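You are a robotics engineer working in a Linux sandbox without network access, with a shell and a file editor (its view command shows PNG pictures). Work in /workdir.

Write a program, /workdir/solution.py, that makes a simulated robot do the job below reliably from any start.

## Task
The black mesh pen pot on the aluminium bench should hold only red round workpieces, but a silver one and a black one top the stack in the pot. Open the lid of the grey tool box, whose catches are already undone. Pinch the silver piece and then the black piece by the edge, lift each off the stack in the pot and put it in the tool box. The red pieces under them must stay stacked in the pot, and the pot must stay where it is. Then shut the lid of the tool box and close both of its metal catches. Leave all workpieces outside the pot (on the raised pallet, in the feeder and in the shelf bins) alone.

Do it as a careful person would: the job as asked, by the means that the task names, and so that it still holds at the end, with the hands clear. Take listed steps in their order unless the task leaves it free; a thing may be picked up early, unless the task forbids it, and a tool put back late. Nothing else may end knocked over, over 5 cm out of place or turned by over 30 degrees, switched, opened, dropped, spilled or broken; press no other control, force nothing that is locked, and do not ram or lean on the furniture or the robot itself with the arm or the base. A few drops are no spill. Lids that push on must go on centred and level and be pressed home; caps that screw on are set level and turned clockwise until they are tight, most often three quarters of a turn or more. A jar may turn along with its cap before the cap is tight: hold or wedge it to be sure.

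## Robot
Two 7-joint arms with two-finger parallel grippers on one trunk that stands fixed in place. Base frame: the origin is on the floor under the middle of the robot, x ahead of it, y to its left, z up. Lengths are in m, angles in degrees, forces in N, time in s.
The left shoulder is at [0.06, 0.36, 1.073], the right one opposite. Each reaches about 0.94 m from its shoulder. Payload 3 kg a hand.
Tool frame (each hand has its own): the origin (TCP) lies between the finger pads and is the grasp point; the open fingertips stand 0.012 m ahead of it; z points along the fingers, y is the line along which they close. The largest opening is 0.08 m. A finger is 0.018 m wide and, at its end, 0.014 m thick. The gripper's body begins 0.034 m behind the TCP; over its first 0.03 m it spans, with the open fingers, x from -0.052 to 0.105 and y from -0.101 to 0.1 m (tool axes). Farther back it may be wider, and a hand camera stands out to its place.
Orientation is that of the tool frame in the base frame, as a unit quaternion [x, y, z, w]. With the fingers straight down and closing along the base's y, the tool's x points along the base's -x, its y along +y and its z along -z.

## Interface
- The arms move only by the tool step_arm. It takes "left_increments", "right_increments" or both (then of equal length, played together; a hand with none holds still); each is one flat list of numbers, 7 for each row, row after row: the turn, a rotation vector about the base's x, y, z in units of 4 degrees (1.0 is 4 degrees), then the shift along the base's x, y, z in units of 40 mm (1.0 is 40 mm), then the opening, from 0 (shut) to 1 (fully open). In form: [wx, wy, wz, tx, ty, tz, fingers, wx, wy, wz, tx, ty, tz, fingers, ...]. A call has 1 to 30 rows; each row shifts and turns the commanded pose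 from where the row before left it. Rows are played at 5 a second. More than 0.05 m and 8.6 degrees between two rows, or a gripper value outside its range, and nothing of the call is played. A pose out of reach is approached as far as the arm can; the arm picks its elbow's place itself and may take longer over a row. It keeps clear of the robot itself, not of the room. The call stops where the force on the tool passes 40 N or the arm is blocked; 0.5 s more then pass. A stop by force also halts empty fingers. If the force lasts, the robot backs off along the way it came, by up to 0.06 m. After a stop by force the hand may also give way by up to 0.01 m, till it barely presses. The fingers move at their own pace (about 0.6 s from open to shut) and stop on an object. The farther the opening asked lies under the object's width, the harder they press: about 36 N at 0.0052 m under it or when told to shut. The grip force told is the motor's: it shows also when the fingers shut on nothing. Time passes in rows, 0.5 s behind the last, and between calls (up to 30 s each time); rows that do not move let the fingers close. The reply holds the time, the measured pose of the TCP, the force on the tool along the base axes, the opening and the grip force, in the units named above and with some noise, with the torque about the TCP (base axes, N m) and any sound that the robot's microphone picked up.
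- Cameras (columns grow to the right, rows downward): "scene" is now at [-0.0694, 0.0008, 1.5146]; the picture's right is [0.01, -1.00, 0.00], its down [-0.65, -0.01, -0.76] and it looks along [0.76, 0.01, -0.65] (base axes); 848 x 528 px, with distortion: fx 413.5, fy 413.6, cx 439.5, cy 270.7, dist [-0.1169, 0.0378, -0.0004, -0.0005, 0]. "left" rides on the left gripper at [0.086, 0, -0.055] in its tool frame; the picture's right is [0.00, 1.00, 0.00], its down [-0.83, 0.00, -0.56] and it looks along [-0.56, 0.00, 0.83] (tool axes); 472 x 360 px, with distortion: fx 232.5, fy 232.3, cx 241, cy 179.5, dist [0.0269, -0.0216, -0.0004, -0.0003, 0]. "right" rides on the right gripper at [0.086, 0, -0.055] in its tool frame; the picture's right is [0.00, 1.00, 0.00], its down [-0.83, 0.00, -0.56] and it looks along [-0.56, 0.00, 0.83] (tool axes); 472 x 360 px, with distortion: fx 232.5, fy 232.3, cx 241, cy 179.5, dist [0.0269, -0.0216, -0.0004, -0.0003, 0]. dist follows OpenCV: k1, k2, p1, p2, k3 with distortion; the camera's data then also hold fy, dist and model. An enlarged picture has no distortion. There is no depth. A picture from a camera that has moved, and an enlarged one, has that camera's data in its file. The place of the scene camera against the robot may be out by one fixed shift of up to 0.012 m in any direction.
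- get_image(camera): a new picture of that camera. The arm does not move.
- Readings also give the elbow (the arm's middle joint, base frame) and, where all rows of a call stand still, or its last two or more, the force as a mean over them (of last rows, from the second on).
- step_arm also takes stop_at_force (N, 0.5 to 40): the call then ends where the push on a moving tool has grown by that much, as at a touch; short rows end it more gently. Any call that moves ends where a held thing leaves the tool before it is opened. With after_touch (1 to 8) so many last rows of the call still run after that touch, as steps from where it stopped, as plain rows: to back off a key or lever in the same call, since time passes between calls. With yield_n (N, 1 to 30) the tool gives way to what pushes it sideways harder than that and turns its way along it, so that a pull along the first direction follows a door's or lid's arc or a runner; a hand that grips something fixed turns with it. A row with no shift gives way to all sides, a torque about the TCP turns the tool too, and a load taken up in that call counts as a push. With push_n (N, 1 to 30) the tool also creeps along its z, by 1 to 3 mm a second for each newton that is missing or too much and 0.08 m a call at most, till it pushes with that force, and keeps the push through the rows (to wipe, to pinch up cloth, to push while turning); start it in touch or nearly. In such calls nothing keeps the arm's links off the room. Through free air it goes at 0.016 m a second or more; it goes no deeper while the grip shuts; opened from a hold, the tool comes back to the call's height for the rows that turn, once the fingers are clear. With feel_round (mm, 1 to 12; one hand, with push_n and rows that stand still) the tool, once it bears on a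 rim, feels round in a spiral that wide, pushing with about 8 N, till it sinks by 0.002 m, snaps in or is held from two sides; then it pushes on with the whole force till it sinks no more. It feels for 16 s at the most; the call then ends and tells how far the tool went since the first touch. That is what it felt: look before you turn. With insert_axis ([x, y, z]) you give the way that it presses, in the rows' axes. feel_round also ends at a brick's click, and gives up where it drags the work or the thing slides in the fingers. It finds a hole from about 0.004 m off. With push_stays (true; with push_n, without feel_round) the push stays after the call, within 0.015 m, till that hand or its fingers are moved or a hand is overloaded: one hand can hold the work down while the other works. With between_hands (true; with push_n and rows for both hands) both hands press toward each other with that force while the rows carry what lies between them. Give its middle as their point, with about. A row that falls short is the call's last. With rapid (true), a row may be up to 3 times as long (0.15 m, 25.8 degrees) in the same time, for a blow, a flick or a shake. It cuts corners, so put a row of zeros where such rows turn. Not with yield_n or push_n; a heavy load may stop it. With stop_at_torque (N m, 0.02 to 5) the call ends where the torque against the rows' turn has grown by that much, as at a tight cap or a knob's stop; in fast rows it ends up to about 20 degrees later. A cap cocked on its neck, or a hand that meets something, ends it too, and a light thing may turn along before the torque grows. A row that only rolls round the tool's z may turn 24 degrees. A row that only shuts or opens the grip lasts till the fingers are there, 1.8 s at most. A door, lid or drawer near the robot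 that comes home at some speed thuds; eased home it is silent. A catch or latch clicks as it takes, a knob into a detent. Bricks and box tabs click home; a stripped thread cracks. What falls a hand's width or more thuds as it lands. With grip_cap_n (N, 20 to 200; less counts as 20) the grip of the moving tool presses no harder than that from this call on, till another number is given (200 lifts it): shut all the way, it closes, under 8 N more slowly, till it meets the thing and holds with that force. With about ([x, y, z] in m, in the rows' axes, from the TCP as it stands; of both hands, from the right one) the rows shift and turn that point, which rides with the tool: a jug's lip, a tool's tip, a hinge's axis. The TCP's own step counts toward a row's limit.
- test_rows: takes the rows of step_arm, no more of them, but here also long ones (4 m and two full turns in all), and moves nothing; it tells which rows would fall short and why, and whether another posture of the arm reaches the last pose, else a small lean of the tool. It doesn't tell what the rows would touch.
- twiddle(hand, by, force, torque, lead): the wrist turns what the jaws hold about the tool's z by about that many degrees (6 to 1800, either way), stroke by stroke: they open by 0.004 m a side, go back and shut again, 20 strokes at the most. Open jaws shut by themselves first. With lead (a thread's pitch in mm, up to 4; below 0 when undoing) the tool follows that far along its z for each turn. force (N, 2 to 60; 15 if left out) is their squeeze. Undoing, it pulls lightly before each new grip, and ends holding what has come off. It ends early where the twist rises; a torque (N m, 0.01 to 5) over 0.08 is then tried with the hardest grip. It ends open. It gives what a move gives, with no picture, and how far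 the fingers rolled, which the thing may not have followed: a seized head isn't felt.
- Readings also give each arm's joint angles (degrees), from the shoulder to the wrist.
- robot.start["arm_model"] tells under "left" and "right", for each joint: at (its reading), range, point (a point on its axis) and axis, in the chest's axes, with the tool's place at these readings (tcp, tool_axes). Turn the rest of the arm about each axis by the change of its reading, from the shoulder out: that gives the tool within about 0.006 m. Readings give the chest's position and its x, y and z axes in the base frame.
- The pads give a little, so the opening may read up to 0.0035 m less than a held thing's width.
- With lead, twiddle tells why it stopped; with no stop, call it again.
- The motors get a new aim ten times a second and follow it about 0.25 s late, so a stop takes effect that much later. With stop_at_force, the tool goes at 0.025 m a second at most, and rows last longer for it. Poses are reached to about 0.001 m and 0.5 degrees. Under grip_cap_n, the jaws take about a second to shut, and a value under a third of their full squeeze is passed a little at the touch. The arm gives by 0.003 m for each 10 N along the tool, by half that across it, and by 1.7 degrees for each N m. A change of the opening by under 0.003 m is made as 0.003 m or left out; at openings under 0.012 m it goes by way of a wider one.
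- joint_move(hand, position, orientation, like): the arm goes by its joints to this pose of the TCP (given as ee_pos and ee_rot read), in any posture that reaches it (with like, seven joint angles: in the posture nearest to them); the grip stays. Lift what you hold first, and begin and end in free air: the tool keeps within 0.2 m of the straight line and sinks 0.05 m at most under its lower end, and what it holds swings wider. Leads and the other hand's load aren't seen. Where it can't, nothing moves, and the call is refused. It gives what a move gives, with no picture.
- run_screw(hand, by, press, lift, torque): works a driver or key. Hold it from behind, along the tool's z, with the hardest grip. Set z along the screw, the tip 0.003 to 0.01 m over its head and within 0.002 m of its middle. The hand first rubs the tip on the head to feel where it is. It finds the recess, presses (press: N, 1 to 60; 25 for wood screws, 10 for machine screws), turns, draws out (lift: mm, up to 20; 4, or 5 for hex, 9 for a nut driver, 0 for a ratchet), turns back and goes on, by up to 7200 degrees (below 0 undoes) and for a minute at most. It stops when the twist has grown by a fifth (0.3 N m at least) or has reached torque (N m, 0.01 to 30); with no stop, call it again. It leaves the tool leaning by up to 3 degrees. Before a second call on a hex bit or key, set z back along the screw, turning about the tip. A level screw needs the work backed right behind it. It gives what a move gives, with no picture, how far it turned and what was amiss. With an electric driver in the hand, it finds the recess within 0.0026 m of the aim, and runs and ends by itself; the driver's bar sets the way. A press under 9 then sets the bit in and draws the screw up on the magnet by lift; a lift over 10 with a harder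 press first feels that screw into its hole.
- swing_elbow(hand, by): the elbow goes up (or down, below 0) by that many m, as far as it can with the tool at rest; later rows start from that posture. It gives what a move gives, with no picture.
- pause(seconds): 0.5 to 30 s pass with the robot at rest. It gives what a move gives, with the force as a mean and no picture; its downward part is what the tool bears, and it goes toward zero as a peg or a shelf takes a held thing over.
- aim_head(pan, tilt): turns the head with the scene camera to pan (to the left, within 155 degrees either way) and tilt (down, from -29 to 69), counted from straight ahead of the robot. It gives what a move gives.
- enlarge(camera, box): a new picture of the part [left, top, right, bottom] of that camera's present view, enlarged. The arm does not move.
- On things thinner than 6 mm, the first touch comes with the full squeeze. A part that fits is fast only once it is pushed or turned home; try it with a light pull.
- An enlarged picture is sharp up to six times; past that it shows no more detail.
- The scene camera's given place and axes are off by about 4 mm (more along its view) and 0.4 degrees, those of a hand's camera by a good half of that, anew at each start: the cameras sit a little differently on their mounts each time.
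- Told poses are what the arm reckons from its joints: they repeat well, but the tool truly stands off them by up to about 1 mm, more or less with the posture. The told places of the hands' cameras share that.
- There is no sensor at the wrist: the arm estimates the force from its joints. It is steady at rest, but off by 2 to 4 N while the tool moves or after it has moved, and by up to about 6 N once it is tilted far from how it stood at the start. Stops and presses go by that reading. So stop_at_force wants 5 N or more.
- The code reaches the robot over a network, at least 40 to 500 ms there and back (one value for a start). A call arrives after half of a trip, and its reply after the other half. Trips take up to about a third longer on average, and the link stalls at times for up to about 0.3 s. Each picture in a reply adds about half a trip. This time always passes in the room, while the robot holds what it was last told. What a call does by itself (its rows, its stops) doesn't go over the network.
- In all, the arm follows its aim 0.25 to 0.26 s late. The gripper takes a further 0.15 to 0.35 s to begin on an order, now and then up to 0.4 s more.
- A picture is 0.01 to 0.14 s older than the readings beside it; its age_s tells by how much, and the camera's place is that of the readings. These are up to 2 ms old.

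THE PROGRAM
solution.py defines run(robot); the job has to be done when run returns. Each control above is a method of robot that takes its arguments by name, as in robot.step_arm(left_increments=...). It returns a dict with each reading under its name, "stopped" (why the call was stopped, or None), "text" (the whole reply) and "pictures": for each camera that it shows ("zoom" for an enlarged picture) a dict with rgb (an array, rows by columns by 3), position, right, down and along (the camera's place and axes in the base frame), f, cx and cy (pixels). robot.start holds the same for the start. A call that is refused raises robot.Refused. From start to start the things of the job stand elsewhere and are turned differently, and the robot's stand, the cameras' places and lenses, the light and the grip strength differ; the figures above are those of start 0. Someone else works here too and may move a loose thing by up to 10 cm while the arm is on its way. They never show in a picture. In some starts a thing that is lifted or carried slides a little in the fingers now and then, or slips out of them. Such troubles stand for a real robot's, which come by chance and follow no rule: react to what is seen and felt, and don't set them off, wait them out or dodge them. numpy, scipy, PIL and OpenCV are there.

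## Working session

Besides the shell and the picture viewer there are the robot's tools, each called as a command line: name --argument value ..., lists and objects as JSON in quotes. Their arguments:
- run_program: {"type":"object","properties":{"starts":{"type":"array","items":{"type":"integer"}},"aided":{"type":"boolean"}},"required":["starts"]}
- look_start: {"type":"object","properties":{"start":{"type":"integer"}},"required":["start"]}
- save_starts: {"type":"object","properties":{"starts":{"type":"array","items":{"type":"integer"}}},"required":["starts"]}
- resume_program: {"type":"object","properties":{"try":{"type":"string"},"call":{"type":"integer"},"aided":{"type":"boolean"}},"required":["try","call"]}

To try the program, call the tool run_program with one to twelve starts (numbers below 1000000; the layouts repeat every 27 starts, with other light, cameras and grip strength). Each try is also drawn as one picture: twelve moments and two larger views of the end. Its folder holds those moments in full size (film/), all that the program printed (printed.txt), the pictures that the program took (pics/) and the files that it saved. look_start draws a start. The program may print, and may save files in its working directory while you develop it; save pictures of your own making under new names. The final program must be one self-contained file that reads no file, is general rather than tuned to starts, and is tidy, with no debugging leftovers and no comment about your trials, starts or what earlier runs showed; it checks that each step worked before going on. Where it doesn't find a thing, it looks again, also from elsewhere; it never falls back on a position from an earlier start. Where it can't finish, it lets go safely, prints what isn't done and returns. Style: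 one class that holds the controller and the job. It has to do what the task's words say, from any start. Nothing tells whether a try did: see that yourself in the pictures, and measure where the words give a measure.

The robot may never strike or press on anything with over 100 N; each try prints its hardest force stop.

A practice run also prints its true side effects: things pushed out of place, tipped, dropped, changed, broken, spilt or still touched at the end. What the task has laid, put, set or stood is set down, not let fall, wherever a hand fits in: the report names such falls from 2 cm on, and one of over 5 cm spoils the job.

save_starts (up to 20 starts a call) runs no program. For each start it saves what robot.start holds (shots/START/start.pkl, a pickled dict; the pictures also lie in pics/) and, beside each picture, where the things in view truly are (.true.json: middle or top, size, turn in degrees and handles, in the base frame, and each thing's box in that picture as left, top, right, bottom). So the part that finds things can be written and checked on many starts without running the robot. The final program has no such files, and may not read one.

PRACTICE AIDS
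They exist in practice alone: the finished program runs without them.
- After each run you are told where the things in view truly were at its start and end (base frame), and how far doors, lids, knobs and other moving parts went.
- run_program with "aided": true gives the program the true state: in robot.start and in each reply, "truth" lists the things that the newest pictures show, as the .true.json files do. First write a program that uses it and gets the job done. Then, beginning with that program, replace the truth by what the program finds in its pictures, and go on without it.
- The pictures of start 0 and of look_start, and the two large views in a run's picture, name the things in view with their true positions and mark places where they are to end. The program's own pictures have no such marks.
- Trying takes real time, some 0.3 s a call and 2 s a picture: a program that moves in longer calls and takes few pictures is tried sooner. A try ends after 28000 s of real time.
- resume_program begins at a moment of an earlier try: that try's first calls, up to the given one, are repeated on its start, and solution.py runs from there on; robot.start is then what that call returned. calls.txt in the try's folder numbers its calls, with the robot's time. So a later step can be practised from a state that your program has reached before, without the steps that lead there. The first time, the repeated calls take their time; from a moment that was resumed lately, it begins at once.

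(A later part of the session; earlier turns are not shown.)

```bash
cd /workdir; cat > summ.py <<'E'
import json,pickle,glob,numpy as np
for s in range(27):
    try: d=pickle.load(open(f'shots/{s}/start.pkl','rb'))
    except: continue
    th={}
    for c in ['scene','left','right']:
        for t in json.load(open(f'shots/{s}/pics/000_{c}.true.json'))['things']:
            th[(t['name'],tuple(t['centre']))]=t
    print('==',s,'L',d['left_ee_pos'],'R',d['right_ee_pos'],'head',d['head pan, tilt'], 'chest',d['chest position'])
    for k,t in sorted(th.items()):
        print('   ',{a:b for a,b in t.items() if a not in('box','moves','tilt','shut_open')})
E
python3 summ.py | cut -c1-220; python3 -c "
import pickle
d=pickle.load(open('shots/0/start.pkl','rb'))
for k,v in d.items():
    if k!='pictures': print(k,':',v)
print({k:{a:(b if a!='rgb' else b.shape) for a,b in v.items()} for k,v in d['pictures'].items()})
"
```

```text
== 0 L [0.5192, 0.0451, 1.2799] R [0.3935, -0.4056, 1.2901] head [0.5, 40.7] chest [0.0001, -0.0002, 1.073]
    {'name': 'round workpiece', 'centre': [0.58, 0.16, 0.852], 'size': [0.04, 0.04, 0.022], 'yaw': -90.0, 'foot_top_z': [0.84, 0.863]}
    {'name': 'round workpiece', 'centre': [0.58, 0.16, 0.874], 'size': [0.04, 0.04, 0.022], 'yaw': -90.0, 'foot_top_z': [0.863, 0.885]}
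    {'name': 'round workpiece', 'centre': [0.58, 0.16, 0.897], 'size': [0.04, 0.04, 0.022], 'yaw': -90.0, 'foot_top_z': [0.885, 0.908]}
    {'name': 'tool box', 'centre': [0.563, -0.195, 0.841], 'size': [0.208, 0.4, 0.123], 'yaw': 62.0, 'foot_top_z': [0.78, 0.903]}
    {'name': 'tool box left catch', 'centre': [0.404, -0.254, 0.861], 'handles': [[0.396, -0.267, 0.852]], 'axis': [0.88, -0.48, 0.0], 'pivot': [0.416, -0.23, 0.872], 'now': 100.0}
    {'name': 'tool box lid', 'centre': [0.564, -0.193, 0.946], 'handles': [[0.513, -0.287, 0.91]], 'axis': [-0.88, 0.48, 0.0], 'pivot': [0.614, -0.101, 0.904], 'now': -0.0}
    {'name': 'tool box right catch', 'centre': [0.6, -0.361, 0.861], 'handles': [[0.593, -0.374, 0.852]], 'axis': [0.88, -0.48, 0.0], 'pivot': [0.613, -0.337, 0.872], 'now': 100.0}
== 1 L [0.4817, 0.0581, 1.3024] R [0.4916, -0.3644, 1.2817] head [3.4, 42.9] chest [0.0, 0.0001, 1.0729]
    {'name': 'round workpiece', 'centre': [0.48, 0.21, 0.852], 'size': [0.04, 0.04, 0.022], 'yaw': -90.0, 'foot_top_z': [0.84, 0.863]}
    {'name': 'round workpiece', 'centre': [0.48, 0.21, 0.874], 'size': [0.04, 0.04, 0.022], 'yaw': -90.0, 'foot_top_z': [0.863, 0.885]}
    {'name': 'round workpiece', 'centre': [0.48, 0.21, 0.897], 'size': [0.04, 0.04, 0.022], 'yaw': -90.0, 'foot_top_z': [0.885, 0.908]}
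    {'name': 'tool box', 'centre': [0.43, -0.125, 0.841], 'size': [0.208, 0.4, 0.123], 'yaw': 7.0, 'foot_top_z': [0.78, 0.903]}
    {'name': 'tool box left catch', 'centre': [0.289, -0.03, 0.861], 'handles': [[0.274, -0.032, 0.852]], 'axis': [0.13, -0.99, 0.0], 'pivot': [0.316, -0.026, 0.872], 'now': 100.0}
    {'name': 'tool box lid', 'centre': [0.432, -0.124, 0.946], 'handles': [[0.326, -0.138, 0.91]], 'axis': [-0.13, 0.99, 0.0], 'pivot': [0.535, -0.111, 0.904], 'now': -0.0}
    {'name': 'tool box right catch', 'centre': [0.317, -0.252, 0.861], 'handles': [[0.302, -0.254, 0.852]], 'axis': [0.13, -0.99, 0.0], 'pivot': [0.344, -0.248, 0.872], 'now': 100.0}
== 2 L [0.5168, 0.1815, 1.3367] R [0.4326, -0.3065, 1.2664] head [9.0, 40.7] chest [0.0, 0.0001, 1.0732]
    {'name': 'round workpiece', 'centre': [0.53, 0.21, 0.852], 'size': [0.04, 0.04, 0.022], 'yaw': -90.0, 'foot_top_z': [0.84, 0.863]}
    {'name': 'round workpiece', 'centre': [0.53, 0.21, 0.874], 'size': [0.04, 0.04, 0.022], 'yaw': -90.0, 'foot_top_z': [0.863, 0.885]}
    {'name': 'round workpiece', 'centre': [0.53, 0.21, 0.897], 'size': [0.04, 0.04, 0.022], 'yaw': -90.0, 'foot_top_z': [0.885, 0.908]}
    {'name': 'tool box', 'centre': [0.52, -0.038, 0.841], 'size': [0.208, 0.4, 0.123], 'yaw': 112.0, 'foot_top_z': [0.78, 0.903]}
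    {'name': 'tool box left catch', 'centre': [0.465, -0.199, 0.861], 'handles': [[0.471, -0.212, 0.852]], 'axis': [0.93, 0.38, 0.0], 'pivot': [0.455, -0.174, 0.872], 'now': 100.0}
    {'name': 'tool box lid', 'centre': [0.52, -0.036, 0.946], 'handles': [[0.56, -0.135, 0.91]], 'axis': [-0.93, -0.38, 0.0], 'pivot': [0.481, 0.06, 0.904], 'now': -0.0}
    {'name': 'tool box right catch', 'centre': [0.672, -0.114, 0.861], 'handles': [[0.678, -0.128, 0.852]], 'axis': [0.93, 0.38, 0.0], 'pivot': [0.662, -0.089, 0.872], 'now': 100.0}
== 3 L [0.6144, 0.1849, 1.2418] R [0.4935, -0.1769, 1.3438] head [3.9, 49.5] chest [0.0001, -0.0, 1.0728]
    {'name': 'round workpiece', 'centre': [0.877, 0.057, 0.852], 'size': [0.04, 0.04, 0.022], 'yaw': -135.0, 'foot_top_z': [0.84, 0.863]}
    {'name': 'round workpiece', 'centre': [0.877, 0.057, 0.874], 'size': [0.04, 0.04, 0.022], 'yaw': -135.0, 'foot_top_z': [0.863, 0.885]}
    {'name': 'round workpiece', 'centre': [0.877, 0.057, 0.897], 'size': [0.04, 0.04, 0.022], 'yaw': -135.0, 'foot_top_z': [0.885, 0.908]}
    {'name': 'tool box', 'centre': [0.628, -0.104, 0.841], 'size': [0.208, 0.4, 0.123], 'yaw': -47.0, 'foot_top_z': [0.78, 0.903]}
    {'name': 'tool box left catch', 'centre': [0.624, 0.066, 0.861], 'handles': [[0.614, 0.077, 0.852]], 'axis': [-0.74, -0.68, 0.0], 'pivot': [0.642, 0.046, 0.872], 'now': 100.0}
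    {'name': 'tool box lid', 'centre': [0.629, -0.106, 0.946], 'handles': [[0.557, -0.027, 0.91]], 'axis': [0.74, 0.68, 0.0], 'pivot': [0.7, -0.183, 0.904], 'now': -0.0}
    {'name': 'tool box right catch', 'centre': [0.459, -0.086, 0.861], 'handles': [[0.449, -0.075, 0.852]], 'axis': [-0.74, -0.68, 0.0], 'pivot': [0.477, -0.106, 0.872], 'now': 100.0}
== 4 L [0.5083, 0.1184, 1.3492] R [0.5032, -0.2989, 1.3101] head [-19.3, 51.8] chest [0.0002, 0.0, 1.073]
    {'name': 'round workpiece', 'centre': [0.48, 0.21, 0.852], 'size': [0.04, 0.04, 0.022], 'yaw': -90.0, 'foot_top_z': [0.84, 0.863]}
    {'name': 'round workpiece', 'centre': [0.48, 0.21, 0.874], 'size': [0.04, 0.04, 0.022], 'yaw': -90.0, 'foot_top_z': [0.863, 0.885]}
    {'name': 'round workpiece', 'centre': [0.48, 0.21, 0.897], 'size': [0.04, 0.04, 0.022], 'yaw': -90.0, 'foot_top_z': [0.885, 0.908]}
    {'name': 'tool box', 'centre': [0.467, -0.114, 0.841], 'size': [0.208, 0.4, 0.123], 'yaw': -18.0, 'foot_top_z': [0.78, 0.903]}
    {'name': 'tool box left catch', 'centre': [0.379, 0.032, 0.861], 'handles': [[0.365, 0.036, 0.852]], 'axis': [-0.3, -0.95, 0.0], 'pivot': [0.405, 0.024, 0.872], 'now': 100.0}
    {'name': 'tool box lid', 'centre': [0.469, -0.114, 0.946], 'handles': [[0.367, -0.082, 0.91]], 'axis': [0.3, 0.95, 0.0], 'pivot': [0.568, -0.146, 0.904], 'now': -0.0}
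    {'name': 'tool box right catch', 'centre': [0.311, -0.182, 0.861], 'handles': [[0.297, -0.177, 0.852]], 'axis': [-0.3, -0.95, 0.0], 'pivot': [0.337, -0.19, 0.872], 'now': 100.0}
== 5 L [0.5332, 0.0973, 1.2404] R [0.466, -0.3282, 1.2431] head [-3.3, 44.2] chest [-0.0, -0.0001, 1.073]
    {'name': 'pen pot', 'centre': [0.53, 0.21, 0.829], 'size': [0.08, 0.08, 0.098], 'yaw': -90.0, 'foot_top_z': [0.78, 0.878]}
    {'name': 'round workpiece', 'centre': [0.53, 0.21, 0.807], 'size': [0.04, 0.04, 0.022], 'yaw': -90.0, 'foot_top_z': [0.795, 0.818]}
    {'name': 'round workpiece', 'centre': [0.53, 0.21, 0.829], 'size': [0.04, 0.04, 0.022], 'yaw': -90.0, 'foot_top_z': [0.818, 0.84]}
    {'name': 'round workpiece', 'centre': [0.53, 0.21, 0.852], 'size': [0.04, 0.04, 0.022], 'yaw': -90.0, 'foot_top_z': [0.84, 0.863]}
    {'name': 'round workpiece', 'centre': [0.53, 0.21, 0.874], 'size': [0.04, 0.04, 0.022], 'yaw': -90.0, 'foot_top_z': [0.863, 0.885]}
    {'name': 'round workpiece', 'centre': [0.53, 0.21, 0.897], 'size': [0.04, 0.04, 0.022], 'yaw': -90.0, 'foot_top_z': [0.885, 0.908]}
    {'name': 'tool box', 'centre': [0.498, -0.136, 0.841], 'size': [0.208, 0.4, 0.123], 'yaw': 89.0, 'foot_top_z': [0.78, 0.903]}
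    {'name': 'tool box left catch', 'centre': [0.383, -0.262, 0.861], 'handles': [[0.383, -0.277, 0.852]], 'axis': [1.0, -0.02, 0.0], 'pivot': [0.384, -0.235, 0.872], 'now': 100.0}
    {'name': 'tool box lid', 'centre': [0.498, -0.134, 0.946], 'handles': [[0.496, -0.241, 0.91]], 'axis': [-1.0, 0.02, 0.0], 'pivot': [0.5, -0.03, 0.904], 'now': -0.0}
    {'name': 'tool box right catch', 'centre': [0.607, -0.266, 0.861], 'handles': [[0.607, -0.281, 0.852]], 'axis': [1.0, -0.02, 0.0], 'pivot': [0.608, -0.239, 0.872], 'now': 100.0}
== 6 L [0.5913, 0.2945, 1.2791] R [0.5433, -0.1956, 1.2619] head [15.7, 45.3] chest [-0.0, -0.0, 1.073]
    {'name': 'round workpiece', 'centre': [0.48, 0.21, 0.852], 'size': [0.04, 0.04, 0.022], 'yaw': -90.0, 'foot_top_z': [0.84, 0.863]}
    {'name': 'round workpiece', 'centre': [0.48, 0.21, 0.874], 'size': [0.04, 0.04, 0.022], 'yaw': -90.0, 'foot_top_z': [0.863, 0.885]}
    {'name': 'round workpiece', 'centre': [0.48, 0.21, 0.897], 'size': [0.04, 0.04, 0.022], 'yaw': -90.0, 'foot_top_z': [0.885, 0.908]}
    {'name': 'tool box', 'centre': [0.5, -0.041, 0.841], 'size': [0.208, 0.4, 0.123], 'yaw': -93.0, 'foot_top_z': [0.78, 0.903]}
    {'name': 'tool box left catch', 'centre': [0.619, 0.081, 0.861], 'handles': [[0.619, 0.096, 0.852]], 'axis': [-1.0, 0.05, 0.0], 'pivot': [0.617, 0.054, 0.872], 'now': 100.0}
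    {'name': 'tool box lid', 'centre': [0.5, -0.043, 0.946], 'handles': [[0.506, 0.064, 0.91]], 'axis': [1.0, -0.05, 0.0], 'pivot': [0.495, -0.147, 0.904], 'now': -0.0}
    {'name': 'tool box right catch', 'centre': [0.395, 0.093, 0.861], 'handles': [[0.396, 0.107, 0.852]], 'axis': [-1.0, 0.05, 0.0], 'pivot': [0.393, 0.065, 0.872], 'now': 100.0}
== 7 L [0.4462, 0.4333, 1.334] R [0.4099, -0.0195, 1.3337] head [11.7, 52.4] chest [-0.0, 0.0001, 1.073]
    {'name': 'round workpiece', 'centre': [0.48, 0.26, 0.852], 'size': [0.04, 0.04, 0.022], 'yaw': -90.0, 'foot_top_z': [0.84, 0.863]}
    {'name': 'round workpiece', 'centre': [0.48, 0.26, 0.874], 'size': [0.04, 0.04, 0.022], 'yaw': -90.0, 'foot_top_z': [0.863, 0.885]}
    {'name': 'round workpiece', 'centre': [0.48, 0.26, 0.897], 'size': [0.04, 0.04, 0.022], 'yaw': -90.0, 'foot_top_z': [0.885, 0.908]}
    {'name': 'tool box', 'centre': [0.468, 0.02, 0.841], 'size': [0.208, 0.4, 0.123], 'yaw': -97.0, 'foot_top_z': [0.78, 0.903]}
    {'name': 'tool box left catch', 'centre': [0.595, 0.134, 0.861], 'handles': [[0.597, 0.149, 0.852]], 'axis': [-0.99, 0.12, 0.0], 'pivot': [0.592, 0.107, 0.872], 'now': 100.0}
    {'name': 'tool box lid', 'centre': [0.468, 0.018, 0.946], 'handles': [[0.481, 0.124, 0.91]], 'axis': [0.99, -0.12, 0.0], 'pivot': [0.456, -0.085, 0.904], 'now': -0.0}
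    {'name': 'tool box right catch', 'centre': [0.372, 0.16, 0.861], 'handles': [[0.374, 0.175, 0.852]], 'axis': [-0.99, 0.12, 0.0], 'pivot': [0.369, 0.133, 0.872], 'now': 100.0}
== 8 L [0.6181, 0.2722, 1.2506] R [0.5201, -0.2897, 1.2747] head [1.1, 46.8] chest [0.0, 0.0, 1.0729]
    {'name': 'round workpiece', 'centre': [0.48, 0.21, 0.829], 'size': [0.04, 0.04, 0.022], 'yaw': -90.0, 'foot_top_z': [0.818, 0.84]}
    {'name': 'round workpiece', 'centre': [0.48, 0.21, 0.852], 'size': [0.04, 0.04, 0.022], 'yaw': -90.0, 'foot_top_z': [0.84, 0.863]}
    {'name': 'round workpiece', 'centre': [0.48, 0.21, 0.874], 'size': [0.04, 0.04, 0.022], 'yaw': -90.0, 'foot_top_z': [0.863, 0.885]}
    {'name': 'round workpiece', 'centre': [0.48, 0.21, 0.897], 'size': [0.04, 0.04, 0.022], 'yaw': -90.0, 'foot_top_z': [0.885, 0.908]}
    {'name': 'tool box', 'centre': [0.464, -0.127, 0.841], 'size': [0.208, 0.4, 0.123], 'yaw': -137.0, 'foot_top_z': [0.78, 0.903]}
    {'name': 'tool box left catch', 'centre': [0.634, -0.123, 0.861], 'handles': [[0.645, -0.113, 0.852]], 'axis': [-0.68, 0.74, 0.0], 'pivot': [0.614, -0.142, 0.872], 'now': 100.0}
    {'name': 'tool box lid', 'centre': [0.463, -0.128, 0.946], 'handles': [[0.541, -0.056, 0.91]], 'axis': [0.68, -0.74, 0.0], 'pivot': [0.386, -0.199, 0.904], 'now': -0.0}
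    {'name': 'tool box right catch', 'centre': [0.483, 0.042, 0.861], 'handles': [[0.494, 0.052, 0.852]], 'axis': [-0.68, 0.74, 0.0], 'pivot': [0.463, 0.024, 0.872], 'now': 100.0}
== 9 L [0.5224, 0.2415, 1.3419] R [0.5343, -0.1168, 1.2696] head [-16.7, 53.2] chest [0.0001, -0.0002, 1.073]
    {'name': 'round workpiece', 'centre': [0.58, 0.21, 0.852], 'size': [0.04, 0.04, 0.022], 'yaw': -90.0, 'foot_top_z': [0.84, 0.863]}
    {'name': 'round workpiece', 'centre': [0.58, 0.21, 0.874], 'size': [0.04, 0.04, 0.022], 'yaw': -90.0, 'foot_top_z': [0.863, 0.885]}
    {'name': 'round workpiece', 'centre': [0.58, 0.21, 0.897], 'size': [0.04, 0.04, 0.022], 'yaw': -90.0, 'foot_top_z': [0.885, 0.908]}
    {'name': 'tool box', 'centre': [0.588, -0.067, 0.841], 'size': [0.208, 0.4, 0.123], 'yaw': -107.0, 'foot_top_z': [0.78, 0.903]}
    {'name': 'tool box left catch', 'centre': [0.732, 0.023, 0.861], 'handles': [[0.737, 0.037, 0.852]], 'axis': [-0.96, 0.29, 0.0], 'pivot': [0.725, -0.003, 0.872], 'now': 100.0}
    {'name': 'tool box lid', 'centre': [0.588, -0.069, 0.946], 'handles': [[0.619, 0.033, 0.91]], 'axis': [0.96, -0.29, 0.0], 'pivot': [0.557, -0.169, 0.904], 'now': -0.0}
    {'name': 'tool box right catch', 'centre': [0.518, 0.088, 0.861], 'handles': [[0.522, 0.102, 0.852]], 'axis': [-0.96, 0.29, 0.0], 'pivot': [0.51, 0.062, 0.872], 'now': 100.0}
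== 10 L [0.6196, 0.2255, 1.2869] R [0.4509, -0.1793, 1.3117] head [-1.7, 43.5] chest [0.0001, -0.0001, 1.073]
    {'name': 'round workpiece', 'centre': [0.48, 0.26, 0.852], 'size': [0.04, 0.04, 0.022], 'yaw': -90.0, 'foot_top_z': [0.84, 0.863]}
    {'name': 'round workpiece', 'centre': [0.48, 0.26, 0.874], 'size': [0.04, 0.04, 0.022], 'yaw': -90.0, 'foot_top_z': [0.863, 0.885]}
    {'name': 'round workpiece', 'centre': [0.48, 0.26, 0.897], 'size': [0.04, 0.04, 0.022], 'yaw': -90.0, 'foot_top_z': [0.885, 0.908]}
    {'name': 'tool box', 'centre': [0.469, -0.045, 0.841], 'size': [0.208, 0.4, 0.123], 'yaw': 21.0, 'foot_top_z': [0.78, 0.903]}
    {'name': 'tool box left catch', 'centre': [0.31, 0.015, 0.861], 'handles': [[0.296, 0.01, 0.852]], 'axis': [0.35, -0.94, 0.0], 'pivot': [0.335, 0.025, 0.872], 'now': 100.0}
    {'name': 'tool box lid', 'centre': [0.471, -0.044, 0.946], 'handles': [[0.371, -0.082, 0.91]], 'axis': [-0.35, 0.94, 0.0], 'pivot': [0.568, -0.007, 0.904], 'now': -0.0}
    {'name': 'tool box right catch', 'centre': [0.389, -0.195, 0.861], 'handles': [[0.375, -0.2, 0.852]], 'axis': [0.35, -0.94, 0.0], 'pivot': [0.414, -0.185, 0.872], 'now': 100.0}
== 11 L [0.5201, 0.2444, 1.2789] R [0.5771, -0.1737, 1.2548] head [-9.4, 48.5] chest [-0.0, 0.0001, 1.0732]
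    {'name': 'round workpiece', 'centre': [0.53, 0.26, 0.829], 'size': [0.04, 0.04, 0.022], 'yaw': -90.0, 'foot_top_z': [0.818, 0.84]}
    {'name': 'round workpiece', 'centre': [0.53, 0.26, 0.852], 'size': [0.04, 0.04, 0.022], 'yaw': -90.0, 'foot_top_z': [0.84, 0.863]}
    {'name': 'round workpiece', 'centre': [0.53, 0.26, 0.874], 'size': [0.04, 0.04, 0.022], 'yaw': -90.0, 'foot_top_z': [0.863, 0.885]}
    {'name': 'round workpiece', 'centre': [0.53, 0.26, 0.897], 'size': [0.04, 0.04, 0.022], 'yaw': -90.0, 'foot_top_z': [0.885, 0.908]}
    {'name': 'tool box', 'centre': [0.509, -0.092, 0.841], 'size': [0.208, 0.4, 0.123], 'yaw': -39.0, 'foot_top_z': [0.78, 0.903]}
    {'name': 'tool box left catch', 'centre': [0.478, 0.076, 0.861], 'handles': [[0.467, 0.085, 0.852]], 'axis': [-0.62, -0.78, 0.0], 'pivot': [0.5, 0.059, 0.872], 'now': 100.0}
    {'name': 'tool box lid', 'centre': [0.51, -0.093, 0.946], 'handles': [[0.427, -0.026, 0.91]], 'axis': [0.62, 0.78, 0.0], 'pivot': [0.592, -0.158, 0.904], 'now': -0.0}
    {'name': 'tool box right catch', 'centre': [0.339, -0.099, 0.861], 'handles': [[0.327, -0.09, 0.852]], 'axis': [-0.62, -0.78, 0.0], 'pivot': [0.36, -0.116, 0.872], 'now': 100.0}
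== 12 L [0.4846, 0.0226, 1.2734] R [0.3802, -0.3591, 1.3011] head [3.4, 52.1] chest [-0.0001, -0.0001, 1.073]
    {'name': 'round workpiece', 'centre': [0.48, 0.21, 0.852], 'size': [0.04, 0.04, 0.022], 'yaw': -90.0, 'foot_top_z': [0.84, 0.863]}
< truncated lines 105-157 >
... workpiece', 'centre': [0.58, 0.21, 0.897], 'size': [0.04, 0.04, 0.022], 'yaw': -90.0, 'foot_top_z': [0.885, 0.908]}
    {'name': 'tool box', 'centre': [0.609, -0.104, 0.841], 'size': [0.208, 0.4, 0.123], 'yaw': -101.0, 'foot_top_z': [0.78, 0.903]}
    {'name': 'tool box left catch', 'centre': [0.743, 0.001, 0.861], 'handles': [[0.745, 0.016, 0.852]], 'axis': [-0.98, 0.19, 0.0], 'pivot': [0.738, -0.026, 0.872], 'now': 100.0}
    {'name': 'tool box lid', 'centre': [0.608, -0.106, 0.946], 'handles': [[0.628, -0.001, 0.91]], 'axis': [0.98, -0.19, 0.0], 'pivot': [0.589, -0.208, 0.904], 'now': -0.0}
    {'name': 'tool box right catch', 'centre': [0.522, 0.043, 0.861], 'handles': [[0.525, 0.057, 0.852]], 'axis': [-0.98, 0.19, 0.0], 'pivot': [0.517, 0.016, 0.872], 'now': 100.0}
== 19 L [0.5176, 0.0824, 1.3164] R [0.4344, -0.4013, 1.2475] head [-4.7, 40.5] chest [0.0, 0.0001, 1.0729]
    {'name': 'round workpiece', 'centre': [0.53, 0.26, 0.852], 'size': [0.04, 0.04, 0.022], 'yaw': -90.0, 'foot_top_z': [0.84, 0.863]}
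    {'name': 'round workpiece', 'centre': [0.53, 0.26, 0.874], 'size': [0.04, 0.04, 0.022], 'yaw': -90.0, 'foot_top_z': [0.863, 0.885]}
    {'name': 'round workpiece', 'centre': [0.53, 0.26, 0.897], 'size': [0.04, 0.04, 0.022], 'yaw': -90.0, 'foot_top_z': [0.885, 0.908]}
    {'name': 'tool box', 'centre': [0.523, -0.163, 0.841], 'size': [0.208, 0.4, 0.123], 'yaw': 100.0, 'foot_top_z': [0.78, 0.903]}
    {'name': 'tool box left catch', 'centre': [0.436, -0.309, 0.861], 'handles': [[0.438, -0.324, 0.852]], 'axis': [0.98, 0.18, 0.0], 'pivot': [0.431, -0.282, 0.872], 'now': 100.0}
    {'name': 'tool box lid', 'centre': [0.522, -0.161, 0.946], 'handles': [[0.542, -0.266, 0.91]], 'axis': [-0.98, -0.18, 0.0], 'pivot': [0.504, -0.059, 0.904], 'now': -0.0}
    {'name': 'tool box right catch', 'centre': [0.656, -0.269, 0.861], 'handles': [[0.659, -0.283, 0.852]], 'axis': [0.98, 0.18, 0.0], 'pivot': [0.651, -0.242, 0.872], 'now': 100.0}
== 20 L [0.5678, 0.185, 1.2455] R [0.4493, -0.3564, 1.2562] head [-15.2, 45.3] chest [0.0001, -0.0003, 1.073]
    {'name': 'round workpiece', 'centre': [0.806, 0.127, 0.852], 'size': [0.04, 0.04, 0.022], 'yaw': -135.0, 'foot_top_z': [0.84, 0.863]}
    {'name': 'round workpiece', 'centre': [0.806, 0.127, 0.874], 'size': [0.04, 0.04, 0.022], 'yaw': -135.0, 'foot_top_z': [0.863, 0.885]}
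    {'name': 'round workpiece', 'centre': [0.806, 0.127, 0.897], 'size': [0.04, 0.04, 0.022], 'yaw': -135.0, 'foot_top_z': [0.885, 0.908]}
    {'name': 'tool box', 'centre': [0.583, -0.17, 0.841], 'size': [0.208, 0.4, 0.123], 'yaw': -17.0, 'foot_top_z': [0.78, 0.903]}
    {'name': 'tool box left catch', 'centre': [0.493, -0.026, 0.861], 'handles': [[0.478, -0.022, 0.852]], 'axis': [-0.29, -0.96, 0.0], 'pivot': [0.519, -0.034, 0.872], 'now': 100.0}
    {'name': 'tool box lid', 'centre': [0.585, -0.171, 0.946], 'handles': [[0.482, -0.14, 0.91]], 'axis': [0.29, 0.96, 0.0], 'pivot': [0.685, -0.2, 0.904], 'now': -0.0}
    {'name': 'tool box right catch', 'centre': [0.428, -0.24, 0.861], 'handles': [[0.414, -0.236, 0.852]], 'axis': [-0.29, -0.96, 0.0], 'pivot': [0.454, -0.248, 0.872], 'now': 100.0}
== 21 L [0.4644, 0.1405, 1.2779] R [0.4432, -0.1968, 1.3144] head [-4.8, 48.1] chest [-0.0, -0.0001, 1.073]
    {'name': 'round workpiece', 'centre': [0.53, 0.26, 0.852], 'size': [0.04, 0.04, 0.022], 'yaw': -90.0, 'foot_top_z': [0.84, 0.863]}
    {'name': 'round workpiece', 'centre': [0.53, 0.26, 0.874], 'size': [0.04, 0.04, 0.022], 'yaw': -90.0, 'foot_top_z': [0.863, 0.885]}
    {'name': 'round workpiece', 'centre': [0.53, 0.26, 0.897], 'size': [0.04, 0.04, 0.022], 'yaw': -90.0, 'foot_top_z': [0.885, 0.908]}
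    {'name': 'tool box', 'centre': [0.621, -0.038, 0.841], 'size': [0.208, 0.4, 0.123], 'yaw': 30.0, 'foot_top_z': [0.78, 0.903]}
    {'name': 'tool box left catch', 'centre': [0.453, -0.006, 0.861], 'handles': [[0.441, -0.014, 0.852]], 'axis': [0.5, -0.86, 0.0], 'pivot': [0.477, 0.008, 0.872], 'now': 100.0}
    {'name': 'tool box lid', 'centre': [0.622, -0.037, 0.946], 'handles': [[0.53, -0.091, 0.91]], 'axis': [-0.5, 0.86, 0.0], 'pivot': [0.712, 0.015, 0.904], 'now': -0.0}
    {'name': 'tool box right catch', 'centre': [0.566, -0.199, 0.861], 'handles': [[0.553, -0.207, 0.852]], 'axis': [0.5, -0.86, 0.0], 'pivot': [0.59, -0.186, 0.872], 'now': 100.0}
== 22 L [0.4768, 0.0909, 1.2561] R [0.4095, -0.4227, 1.2867] head [-9.4, 49.6] chest [0.0001, 0.0, 1.073]
    {'name': 'round workpiece', 'centre': [0.58, 0.16, 0.829], 'size': [0.04, 0.04, 0.022], 'yaw': -90.0, 'foot_top_z': [0.818, 0.84]}
    {'name': 'round workpiece', 'centre': [0.58, 0.16, 0.852], 'size': [0.04, 0.04, 0.022], 'yaw': -90.0, 'foot_top_z': [0.84, 0.863]}
    {'name': 'round workpiece', 'centre': [0.58, 0.16, 0.874], 'size': [0.04, 0.04, 0.022], 'yaw': -90.0, 'foot_top_z': [0.863, 0.885]}
    {'name': 'round workpiece', 'centre': [0.58, 0.16, 0.897], 'size': [0.04, 0.04, 0.022], 'yaw': -90.0, 'foot_top_z': [0.885, 0.908]}
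    {'name': 'tool box', 'centre': [0.598, -0.164, 0.841], 'size': [0.208, 0.4, 0.123], 'yaw': 73.0, 'foot_top_z': [0.78, 0.903]}
    {'name': 'tool box left catch', 'centre': [0.454, -0.255, 0.861], 'handles': [[0.45, -0.269, 0.852]], 'axis': [0.96, -0.29, 0.0], 'pivot': [0.462, -0.229, 0.872], 'now': 100.0}
    {'name': 'tool box lid', 'centre': [0.598, -0.162, 0.946], 'handles': [[0.568, -0.264, 0.91]], 'axis': [-0.96, 0.29, 0.0], 'pivot': [0.628, -0.062, 0.904], 'now': -0.0}
    {'name': 'tool box right catch', 'centre': [0.669, -0.319, 0.861], 'handles': [[0.664, -0.333, 0.852]], 'axis': [0.96, -0.29, 0.0], 'pivot': [0.676, -0.293, 0.872], 'now': 100.0}
== 23 L [0.475, 0.0965, 1.3234] R [0.6042, -0.2894, 1.2828] head [-19.8, 45.8] chest [0.0001, 0.0002, 1.0729]
    {'name': 'round workpiece', 'centre': [0.53, 0.21, 0.852], 'size': [0.04, 0.04, 0.022], 'yaw': -90.0, 'foot_top_z': [0.84, 0.863]}
    {'name': 'round workpiece', 'centre': [0.53, 0.21, 0.874], 'size': [0.04, 0.04, 0.022], 'yaw': -90.0, 'foot_top_z': [0.863, 0.885]}
    {'name': 'round workpiece', 'centre': [0.53, 0.21, 0.897], 'size': [0.04, 0.04, 0.022], 'yaw': -90.0, 'foot_top_z': [0.885, 0.908]}
    {'name': 'tool box', 'centre': [0.562, -0.089, 0.841], 'size': [0.208, 0.4, 0.123], 'yaw': 25.0, 'foot_top_z': [0.78, 0.903]}
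    {'name': 'tool box left catch', 'centre': [0.399, -0.043, 0.861], 'handles': [[0.385, -0.049, 0.852]], 'axis': [0.43, -0.9, 0.0], 'pivot': [0.423, -0.031, 0.872], 'now': 100.0}
    {'name': 'tool box lid', 'centre': [0.564, -0.088, 0.946], 'handles': [[0.468, -0.134, 0.91]], 'axis': [-0.43, 0.9, 0.0], 'pivot': [0.658, -0.043, 0.904], 'now': -0.0}
    {'name': 'tool box right catch', 'centre': [0.495, -0.245, 0.861], 'handles': [[0.481, -0.251, 0.852]], 'axis': [0.43, -0.9, 0.0], 'pivot': [0.519, -0.233, 0.872], 'now': 100.0}
== 24 L [0.4846, 0.0247, 1.3098] R [0.4812, -0.3932, 1.3427] head [-2.9, 51.0] chest [-0.0001, 0.0, 1.0728]
    {'name': 'round workpiece', 'centre': [0.53, 0.16, 0.852], 'size': [0.04, 0.04, 0.022], 'yaw': -90.0, 'foot_top_z': [0.84, 0.863]}
    {'name': 'round workpiece', 'centre': [0.53, 0.16, 0.874], 'size': [0.04, 0.04, 0.022], 'yaw': -90.0, 'foot_top_z': [0.863, 0.885]}
    {'name': 'round workpiece', 'centre': [0.53, 0.16, 0.897], 'size': [0.04, 0.04, 0.022], 'yaw': -90.0, 'foot_top_z': [0.885, 0.908]}
    {'name': 'tool box', 'centre': [0.493, -0.2, 0.841], 'size': [0.208, 0.4, 0.123], 'yaw': 23.0, 'foot_top_z': [0.78, 0.903]}
    {'name': 'tool box left catch', 'centre': [0.332, -0.146, 0.861], 'handles': [[0.318, -0.152, 0.852]], 'axis': [0.39, -0.92, 0.0], 'pivot': [0.357, -0.136, 0.872], 'now': 100.0}
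    {'name': 'tool box lid', 'centre': [0.495, -0.199, 0.946], 'handles': [[0.396, -0.24, 0.91]], 'axis': [-0.39, 0.92, 0.0], 'pivot': [0.591, -0.159, 0.904], 'now': -0.0}
    {'name': 'tool box right catch', 'centre': [0.419, -0.353, 0.861], 'handles': [[0.405, -0.358, 0.852]], 'axis': [0.39, -0.92, 0.0], 'pivot': [0.444, -0.342, 0.872], 'now': 100.0}
== 25 L [0.6339, 0.1719, 1.2438] R [0.4944, -0.2857, 1.2867] head [-6.2, 39.0] chest [0.0002, -0.0, 1.0731]
    {'name': 'pen pot', 'centre': [0.58, 0.26, 0.829], 'size': [0.08, 0.08, 0.098], 'yaw': -90.0, 'foot_top_z': [0.78, 0.878]}
    {'name': 'round workpiece', 'centre': [0.58, 0.26, 0.807], 'size': [0.04, 0.04, 0.022], 'yaw': -90.0, 'foot_top_z': [0.795, 0.818]}
    {'name': 'round workpiece', 'centre': [0.58, 0.26, 0.829], 'size': [0.04, 0.04, 0.022], 'yaw': -90.0, 'foot_top_z': [0.818, 0.84]}
    {'name': 'round workpiece', 'centre': [0.58, 0.26, 0.852], 'size': [0.04, 0.04, 0.022], 'yaw': -90.0, 'foot_top_z': [0.84, 0.863]}
    {'name': 'round workpiece', 'centre': [0.58, 0.26, 0.874], 'size': [0.04, 0.04, 0.022], 'yaw': -90.0, 'foot_top_z': [0.863, 0.885]}
    {'name': 'round workpiece', 'centre': [0.58, 0.26, 0.897], 'size': [0.04, 0.04, 0.022], 'yaw': -90.0, 'foot_top_z': [0.885, 0.908]}
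    {'name': 'tool box', 'centre': [0.633, -0.074, 0.841], 'size': [0.208, 0.4, 0.123], 'yaw': 42.0, 'foot_top_z': [0.78, 0.903]}
    {'name': 'tool box left catch', 'centre': [0.463, -0.075, 0.861], 'handles': [[0.452, -0.085, 0.852]], 'axis': [0.66, -0.75, 0.0], 'pivot': [0.483, -0.057, 0.872], 'now': 100.0}
    {'name': 'tool box lid', 'centre': [0.634, -0.072, 0.946], 'handles': [[0.554, -0.143, 0.91]], 'axis': [-0.66, 0.75, 0.0], 'pivot': [0.712, -0.003, 0.904], 'now': -0.0}
    {'name': 'tool box right catch', 'centre': [0.611, -0.242, 0.861], 'handles': [[0.6, -0.252, 0.852]], 'axis': [0.66, -0.75, 0.0], 'pivot': [0.632, -0.224, 0.872], 'now': 100.0}
== 26 L [0.445, 0.3942, 1.2439] R [0.4835, -0.0406, 1.2829] head [14.9, 51.1] chest [0.0, -0.0001, 1.0728]
    {'name': 'round workpiece', 'centre': [0.53, 0.26, 0.829], 'size': [0.04, 0.04, 0.022], 'yaw': -90.0, 'foot_top_z': [0.818, 0.84]}
    {'name': 'round workpiece', 'centre': [0.53, 0.26, 0.852], 'size': [0.04, 0.04, 0.022], 'yaw': -90.0, 'foot_top_z': [0.84, 0.863]}
    {'name': 'round workpiece', 'centre': [0.53, 0.26, 0.874], 'size': [0.04, 0.04, 0.022], 'yaw': -90.0, 'foot_top_z': [0.863, 0.885]}
    {'name': 'round workpiece', 'centre': [0.53, 0.26, 0.897], 'size': [0.04, 0.04, 0.022], 'yaw': -90.0, 'foot_top_z': [0.885, 0.908]}
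    {'name': 'tool box', 'centre': [0.522, 0.071, 0.841], 'size': [0.208, 0.4, 0.123], 'yaw': -81.0, 'foot_top_z': [0.78, 0.903]}
    {'name': 'tool box left catch', 'centre': [0.612, 0.215, 0.861], 'handles': [[0.61, 0.23, 0.852]], 'axis': [-0.99, -0.16, 0.0], 'pivot': [0.617, 0.189, 0.872], 'now': 100.0}
    {'name': 'tool box lid', 'centre': [0.523, 0.069, 0.946], 'handles': [[0.505, 0.175, 0.91]], 'axis': [0.99, 0.16, 0.0], 'pivot': [0.539, -0.034, 0.904], 'now': -0.0}
    {'name': 'tool box right catch', 'centre': [0.391, 0.179, 0.861], 'handles': [[0.389, 0.194, 0.852]], 'axis': [-0.99, -0.16, 0.0], 'pivot': [0.396, 0.153, 0.872], 'now': 100.0}
stopped : None
text : time_s: 0.0
left_ee_pos: [0.5192, 0.0451, 1.2799]
left_ee_rot: [0.0, 1.0, 0.0, -0.001]
left_force: [0.0, 0.0, 0.0]
left_wrist_torque: [0.0, 0.0, 0.0]
left_width: 0.08
left_grasp_force: 0.0
left_joint angles: [27.7, 1.2, 6.8, 86.1, -0.1, 92.7, 34.5]
left_elbow: [0.134, 0.3101, 1.387]
right_ee_pos: [0.3935, -0.4056, 1.2901]
right_ee_rot: [0.0, 1.0, 0.0, 0.0]
right_force: [0.0, 0.0, 0.0]
right_wrist_torque: [0.0, 0.0, 0.0]
right_width: 0.08
right_grasp_force: 0.1
right_joint angles: [2.9, -37.5, -6.8, 121.0, -4.1, 96.2, -2.9]
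right_elbow: [-0.0671, -0.376, 1.374]
chest position: [0.0001, -0.0002, 1.073]
chest axes: [[1.0, 0.0, 0.0], [0.0, 1.0, 0.0], [0.0, 0.0, 1.0]]
head pan, tilt: [0.5, 40.7]
time_s : 0.0
left_ee_pos : [0.5192, 0.0451, 1.2799]
left_ee_rot : [0.0, 1.0, 0.0, -0.001]
left_force : [0.0, 0.0, 0.0]
left_wrist_torque : [0.0, 0.0, 0.0]
left_width : 0.08
left_grasp_force : 0.0
left_joint angles : [27.7, 1.2, 6.8, 86.1, -0.1, 92.7, 34.5]
left_elbow : [0.134, 0.3101, 1.387]
right_ee_pos : [0.3935, -0.4056, 1.2901]
right_ee_rot : [0.0, 1.0, 0.0, 0.0]
right_force : [0.0, 0.0, 0.0]
right_wrist_torque : [0.0, 0.0, 0.0]
right_width : 0.08
right_grasp_force : 0.1
right_joint angles : [2.9, -37.5, -6.8, 121.0, -4.1, 96.2, -2.9]
right_elbow : [-0.0671, -0.376, 1.374]
chest position : [0.0001, -0.0002, 1.073]
chest axes : [[1.0, 0.0, 0.0], [0.0, 1.0, 0.0], [0.0, 0.0, 1.0]]
head pan, tilt : [0.5, 40.7]
arm_model : {'left': {'at': [27.68, 1.25, 6.84, 86.15, -0.07, 92.69, 34.51], 'range': [[-164.0, 164.0], [-99.0, 99.0], [-164.0, 164.0], [6.0, 174.0], [-164.0, 164.0], [-33.0, 179.0], [-209.0, 119.0]], 'point': [[0.06, 0.36, 0.0], [0.06, 0.36, 0.0], [0.0661, 0.3568, 0.3159], [0.134, 0.31, 0.3141], [0.4471, 0.095, 0.4141], [0.4471, 0.095, 0.4141], [0.5194, 0.0451, 0.3069]], 'axis': [[0.0, 0.0, -1.0], [0.4646, 0.8855, 0.0], [-0.0193, 0.0101, -0.9998], [0.5668, 0.8239, -0.0026], [-0.8231, 0.5661, -0.0456], [0.5667, 0.8239, -0.0014], [0.0019, 0.0004, 1.0]], 'slides': [False, False, False, False, False, False, False], 'tcp': [0.5192, 0.045, 0.2069], 'tool_axes': [[-1.0, 0.0003, 0.0019], [0.0003, 1.0, -0.0004], [-0.0019, -0.0004, -1.0]]}, 'right': {'at': [2.92, -37.47, -6.8, 121.03, -4.11, 96.22, -2.91], 'range': [[-164.0, 164.0], [-99.0, 99.0], [-164.0, 164.0], [6.0, 174.0], [-164.0, 164.0], [-33.0, 179.0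], [-209.0, 119.0]], 'point': [[0.06, -0.36, 0.0], [0.06, -0.36, 0.0], [-0.132, -0.3698, 0.2508], [-0.0665, -0.3762, 0.3006], [0.3055, -0.4013, 0.4241], [0.3055, -0.4013, 0.4241], [0.3934, -0.4057, 0.3171]], 'axis': [[0.0, 0.0, 1.0], [-0.051, 0.9987, 0.0], [-0.6075, -0.031, 0.7937], [0.0432, 0.9965, 0.072], [0.9928, -0.0509, 0.1084], [0.0511, 0.9987, 0.0008], [0.0001, 0.0008, -1.0]], 'slides': [False, False, False, False, False, False, False], 'tcp': [0.3934, -0.4056, 0.2171], 'tool_axes': [[-1.0, 0.0003, -0.0001], [0.0003, 1.0, 0.0008], [0.0001, 0.0008, -1.0]]}}
{'scene': {'position': array([-6.9400e-02,  8.0000e-04,  1.5146e+00]), 'right': array([ 0.0079, -1.    ,  0.    ]), 'down': array([-0.6524, -0.0052, -0.7579]), 'along': array([ 0.7578,  0.006 , -0.6524]), 'f': 413.5, 'cx': 439.5, 'cy': 270.7, 'fy': 413.6, 'dist': array([-0.1169,  0.0378, -0.0004, -0.0005,  0.    ]), 'model': 'radial', 'age_s': 0.105, 'rgb': (528, 848, 3)}, 'right': {'position': array([ 0.3074, -0.4063,  1.3447]), 'right': array([1.e-04, 1.e+00, 7.e-04]), 'down': array([ 8.277e-01, -5.000e-04,  5.612e-01]), 'along': array([ 5.612e-01,  5.000e-04, -8.277e-01]), 'f': 232.5, 'cx': 241.0, 'cy': 179.5, 'fy': 232.3, 'dist': array([ 0.0269, -0.0216, -0.0004, -0.0003,  0.    ]), 'model': 'radial', 'age_s': 0.116, 'rgb': (360, 472, 3)}, 'left': {'position': array([0.4338, 0.0452, 1.3338]), 'right': array([ 5.e-04,  1.e+00, -6.e-04]), 'down': array([ 0.8287, -0.    ,  0.5597]), 'along': array([ 5.597e-01, -7.000e-04, -8.287e-01]), 'f': 232.5, 'cx': 241.0, 'cy': 179.5, 'fy': 232.3, 'dist': array([ 0.0269, -0.0216, -0.0004, -0.0003,  0.    ]), 'model': 'radial', 'age_s': 0.127, 'rgb': (360, 472, 3)}}
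```

```bash
cd /workdir; cat > summ.py <<'E'
import json,pickle,glob,numpy as np
for s in range(27):
    d=pickle.load(open(f'shots/{s}/start.pkl','rb'))
    th={}
    for c in ['scene','left','right']:
        for t in json.load(open(f'shots/{s}/pics/000_{c}.true.json'))['things']:
            th[t['name']]=t
    b=th['tool box'];p=th.get('round workpiece')
    y=np.radians(b['yaw']);u=np.array([np.cos(y),np.sin(y)]);v=np.array([-u[1],u[0]])
    dd=np.array(p['centre'][:2])-b['centre'][:2]
    print(s,'box',b['centre'][:2],b['yaw'],b['size'],b['foot_top_z'],'pot',p['centre'][:2],p['yaw'],'pot in box frame',np.round([dd@u,dd@v],3))
E
python3 summ.py
cat > mont.py <<'E'
import sys,cv2,numpy as np
def mont(files,out,cols,scale=1.0,labels=None):
    ims=[]
    for i,f in enumerate(files):
        im=cv2.imread(f) if isinstance(f,str) else f
        im=cv2.resize(im,None,fx=scale,fy=scale,interpolation=cv2.INTER_AREA if scale<1 else cv2.INTER_CUBIC)
        if labels: cv2.putText(im,str(labels[i]),(5,20),0,0.7,(0,255,255),2)
        ims.append(im)
    h=max(i.shape[0] for i in ims);w=max(i.shape[1] for i in ims)
    rows=(len(ims)+cols-1)//cols
    M=np.zeros((rows*h,cols*w,3),np.uint8)
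    for i,im in enumerate(ims): M[(i//cols)*h:(i//cols)*h+im.shape[0],(i%cols)*w:(i%cols)*w+im.shape[1]]=im
    cv2.imwrite(out,M)
if __name__=='__main__':
    mont(sys.argv[4:],sys.argv[1],int(sys.argv[2]),float(sys.argv[3]),[f.split('/')[-1][:-4] for f in sys.argv[4:]])
E
mkdir -p v; python3 -c "
from mont import *
S=[1,2,3,5,6,7,8,20,26]
mont([f'shots/{s}/pics/000_scene.png' for s in S],'v/m1.png',3,0.7,S)"
```

```text
0 box [0.563, -0.195] 62.0 [0.208, 0.4, 0.123] [0.78, 0.903] pot [0.58, 0.16] -90.0 pot in box frame [0.321 0.152]
1 box [0.43, -0.125] 7.0 [0.208, 0.4, 0.123] [0.78, 0.903] pot [0.48, 0.21] -90.0 pot in box frame [0.09  0.326]
2 box [0.52, -0.038] 112.0 [0.208, 0.4, 0.123] [0.78, 0.903] pot [0.53, 0.21] -90.0 pot in box frame [ 0.226 -0.102]
3 box [0.628, -0.104] -47.0 [0.208, 0.4, 0.123] [0.78, 0.903] pot [0.877, 0.057] -135.0 pot in box frame [0.052 0.292]
4 box [0.467, -0.114] -18.0 [0.208, 0.4, 0.123] [0.78, 0.903] pot [0.48, 0.21] -90.0 pot in box frame [-0.088  0.312]
5 box [0.498, -0.136] 89.0 [0.208, 0.4, 0.123] [0.78, 0.903] pot [0.53, 0.21] -90.0 pot in box frame [ 0.347 -0.026]
6 box [0.5, -0.041] -93.0 [0.208, 0.4, 0.123] [0.78, 0.903] pot [0.48, 0.21] -90.0 pot in box frame [-0.25  -0.033]
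7 box [0.468, 0.02] -97.0 [0.208, 0.4, 0.123] [0.78, 0.903] pot [0.48, 0.26] -90.0 pot in box frame [-0.24  -0.017]
8 box [0.464, -0.127] -137.0 [0.208, 0.4, 0.123] [0.78, 0.903] pot [0.48, 0.21] -90.0 pot in box frame [-0.242 -0.236]
9 box [0.588, -0.067] -107.0 [0.208, 0.4, 0.123] [0.78, 0.903] pot [0.58, 0.21] -90.0 pot in box frame [-0.263 -0.089]
10 box [0.469, -0.045] 21.0 [0.208, 0.4, 0.123] [0.78, 0.903] pot [0.48, 0.26] -90.0 pot in box frame [0.12  0.281]
11 box [0.509, -0.092] -39.0 [0.208, 0.4, 0.123] [0.78, 0.903] pot [0.53, 0.26] -90.0 pot in box frame [-0.205  0.287]
12 box [0.521, -0.139] 113.0 [0.208, 0.4, 0.123] [0.78, 0.903] pot [0.48, 0.21] -90.0 pot in box frame [ 0.337 -0.099]
13 box [0.59, -0.229] -85.0 [0.208, 0.4, 0.123] [0.78, 0.903] pot [0.53, 0.21] -90.0 pot in box frame [-0.443 -0.022]
14 box [0.478, -0.177] 23.0 [0.208, 0.4, 0.123] [0.78, 0.903] pot [0.48, 0.16] -90.0 pot in box frame [0.134 0.309]
15 box [0.582, -0.009] 133.0 [0.208, 0.4, 0.123] [0.78, 0.903] pot [0.53, 0.26] -90.0 pot in box frame [ 0.232 -0.145]
16 box [0.476, -0.124] 149.0 [0.208, 0.4, 0.123] [0.78, 0.903] pot [0.48, 0.21] -90.0 pot in box frame [ 0.169 -0.288]
17 box [0.573, -0.181] -100.0 [0.208, 0.4, 0.123] [0.78, 0.903] pot [0.53, 0.21] -90.0 pot in box frame [-0.378 -0.11 ]
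18 box [0.609, -0.104] -101.0 [0.208, 0.4, 0.123] [0.78, 0.903] pot [0.58, 0.21] -90.0 pot in box frame [-0.303 -0.088]
19 box [0.523, -0.163] 100.0 [0.208, 0.4, 0.123] [0.78, 0.903] pot [0.53, 0.26] -90.0 pot in box frame [ 0.415 -0.08 ]
20 box [0.583, -0.17] -17.0 [0.208, 0.4, 0.123] [0.78, 0.903] pot [0.806, 0.127] -135.0 pot in box frame [0.126 0.349]
21 box [0.621, -0.038] 30.0 [0.208, 0.4, 0.123] [0.78, 0.903] pot [0.53, 0.26] -90.0 pot in box frame [0.07  0.304]
22 box [0.598, -0.164] 73.0 [0.208, 0.4, 0.123] [0.78, 0.903] pot [0.58, 0.16] -90.0 pot in box frame [0.305 0.112]
23 box [0.562, -0.089] 25.0 [0.208, 0.4, 0.123] [0.78, 0.903] pot [0.53, 0.21] -90.0 pot in box frame [0.097 0.285]
24 box [0.493, -0.2] 23.0 [0.208, 0.4, 0.123] [0.78, 0.903] pot [0.53, 0.16] -90.0 pot in box frame [0.175 0.317]
25 box [0.633, -0.074] 42.0 [0.208, 0.4, 0.123] [0.78, 0.903] pot [0.58, 0.26] -90.0 pot in box frame [0.184 0.284]
26 box [0.522, 0.071] -81.0 [0.208, 0.4, 0.123] [0.78, 0.903] pot [0.53, 0.26] -90.0 pot in box frame [-0.185  0.037]
```

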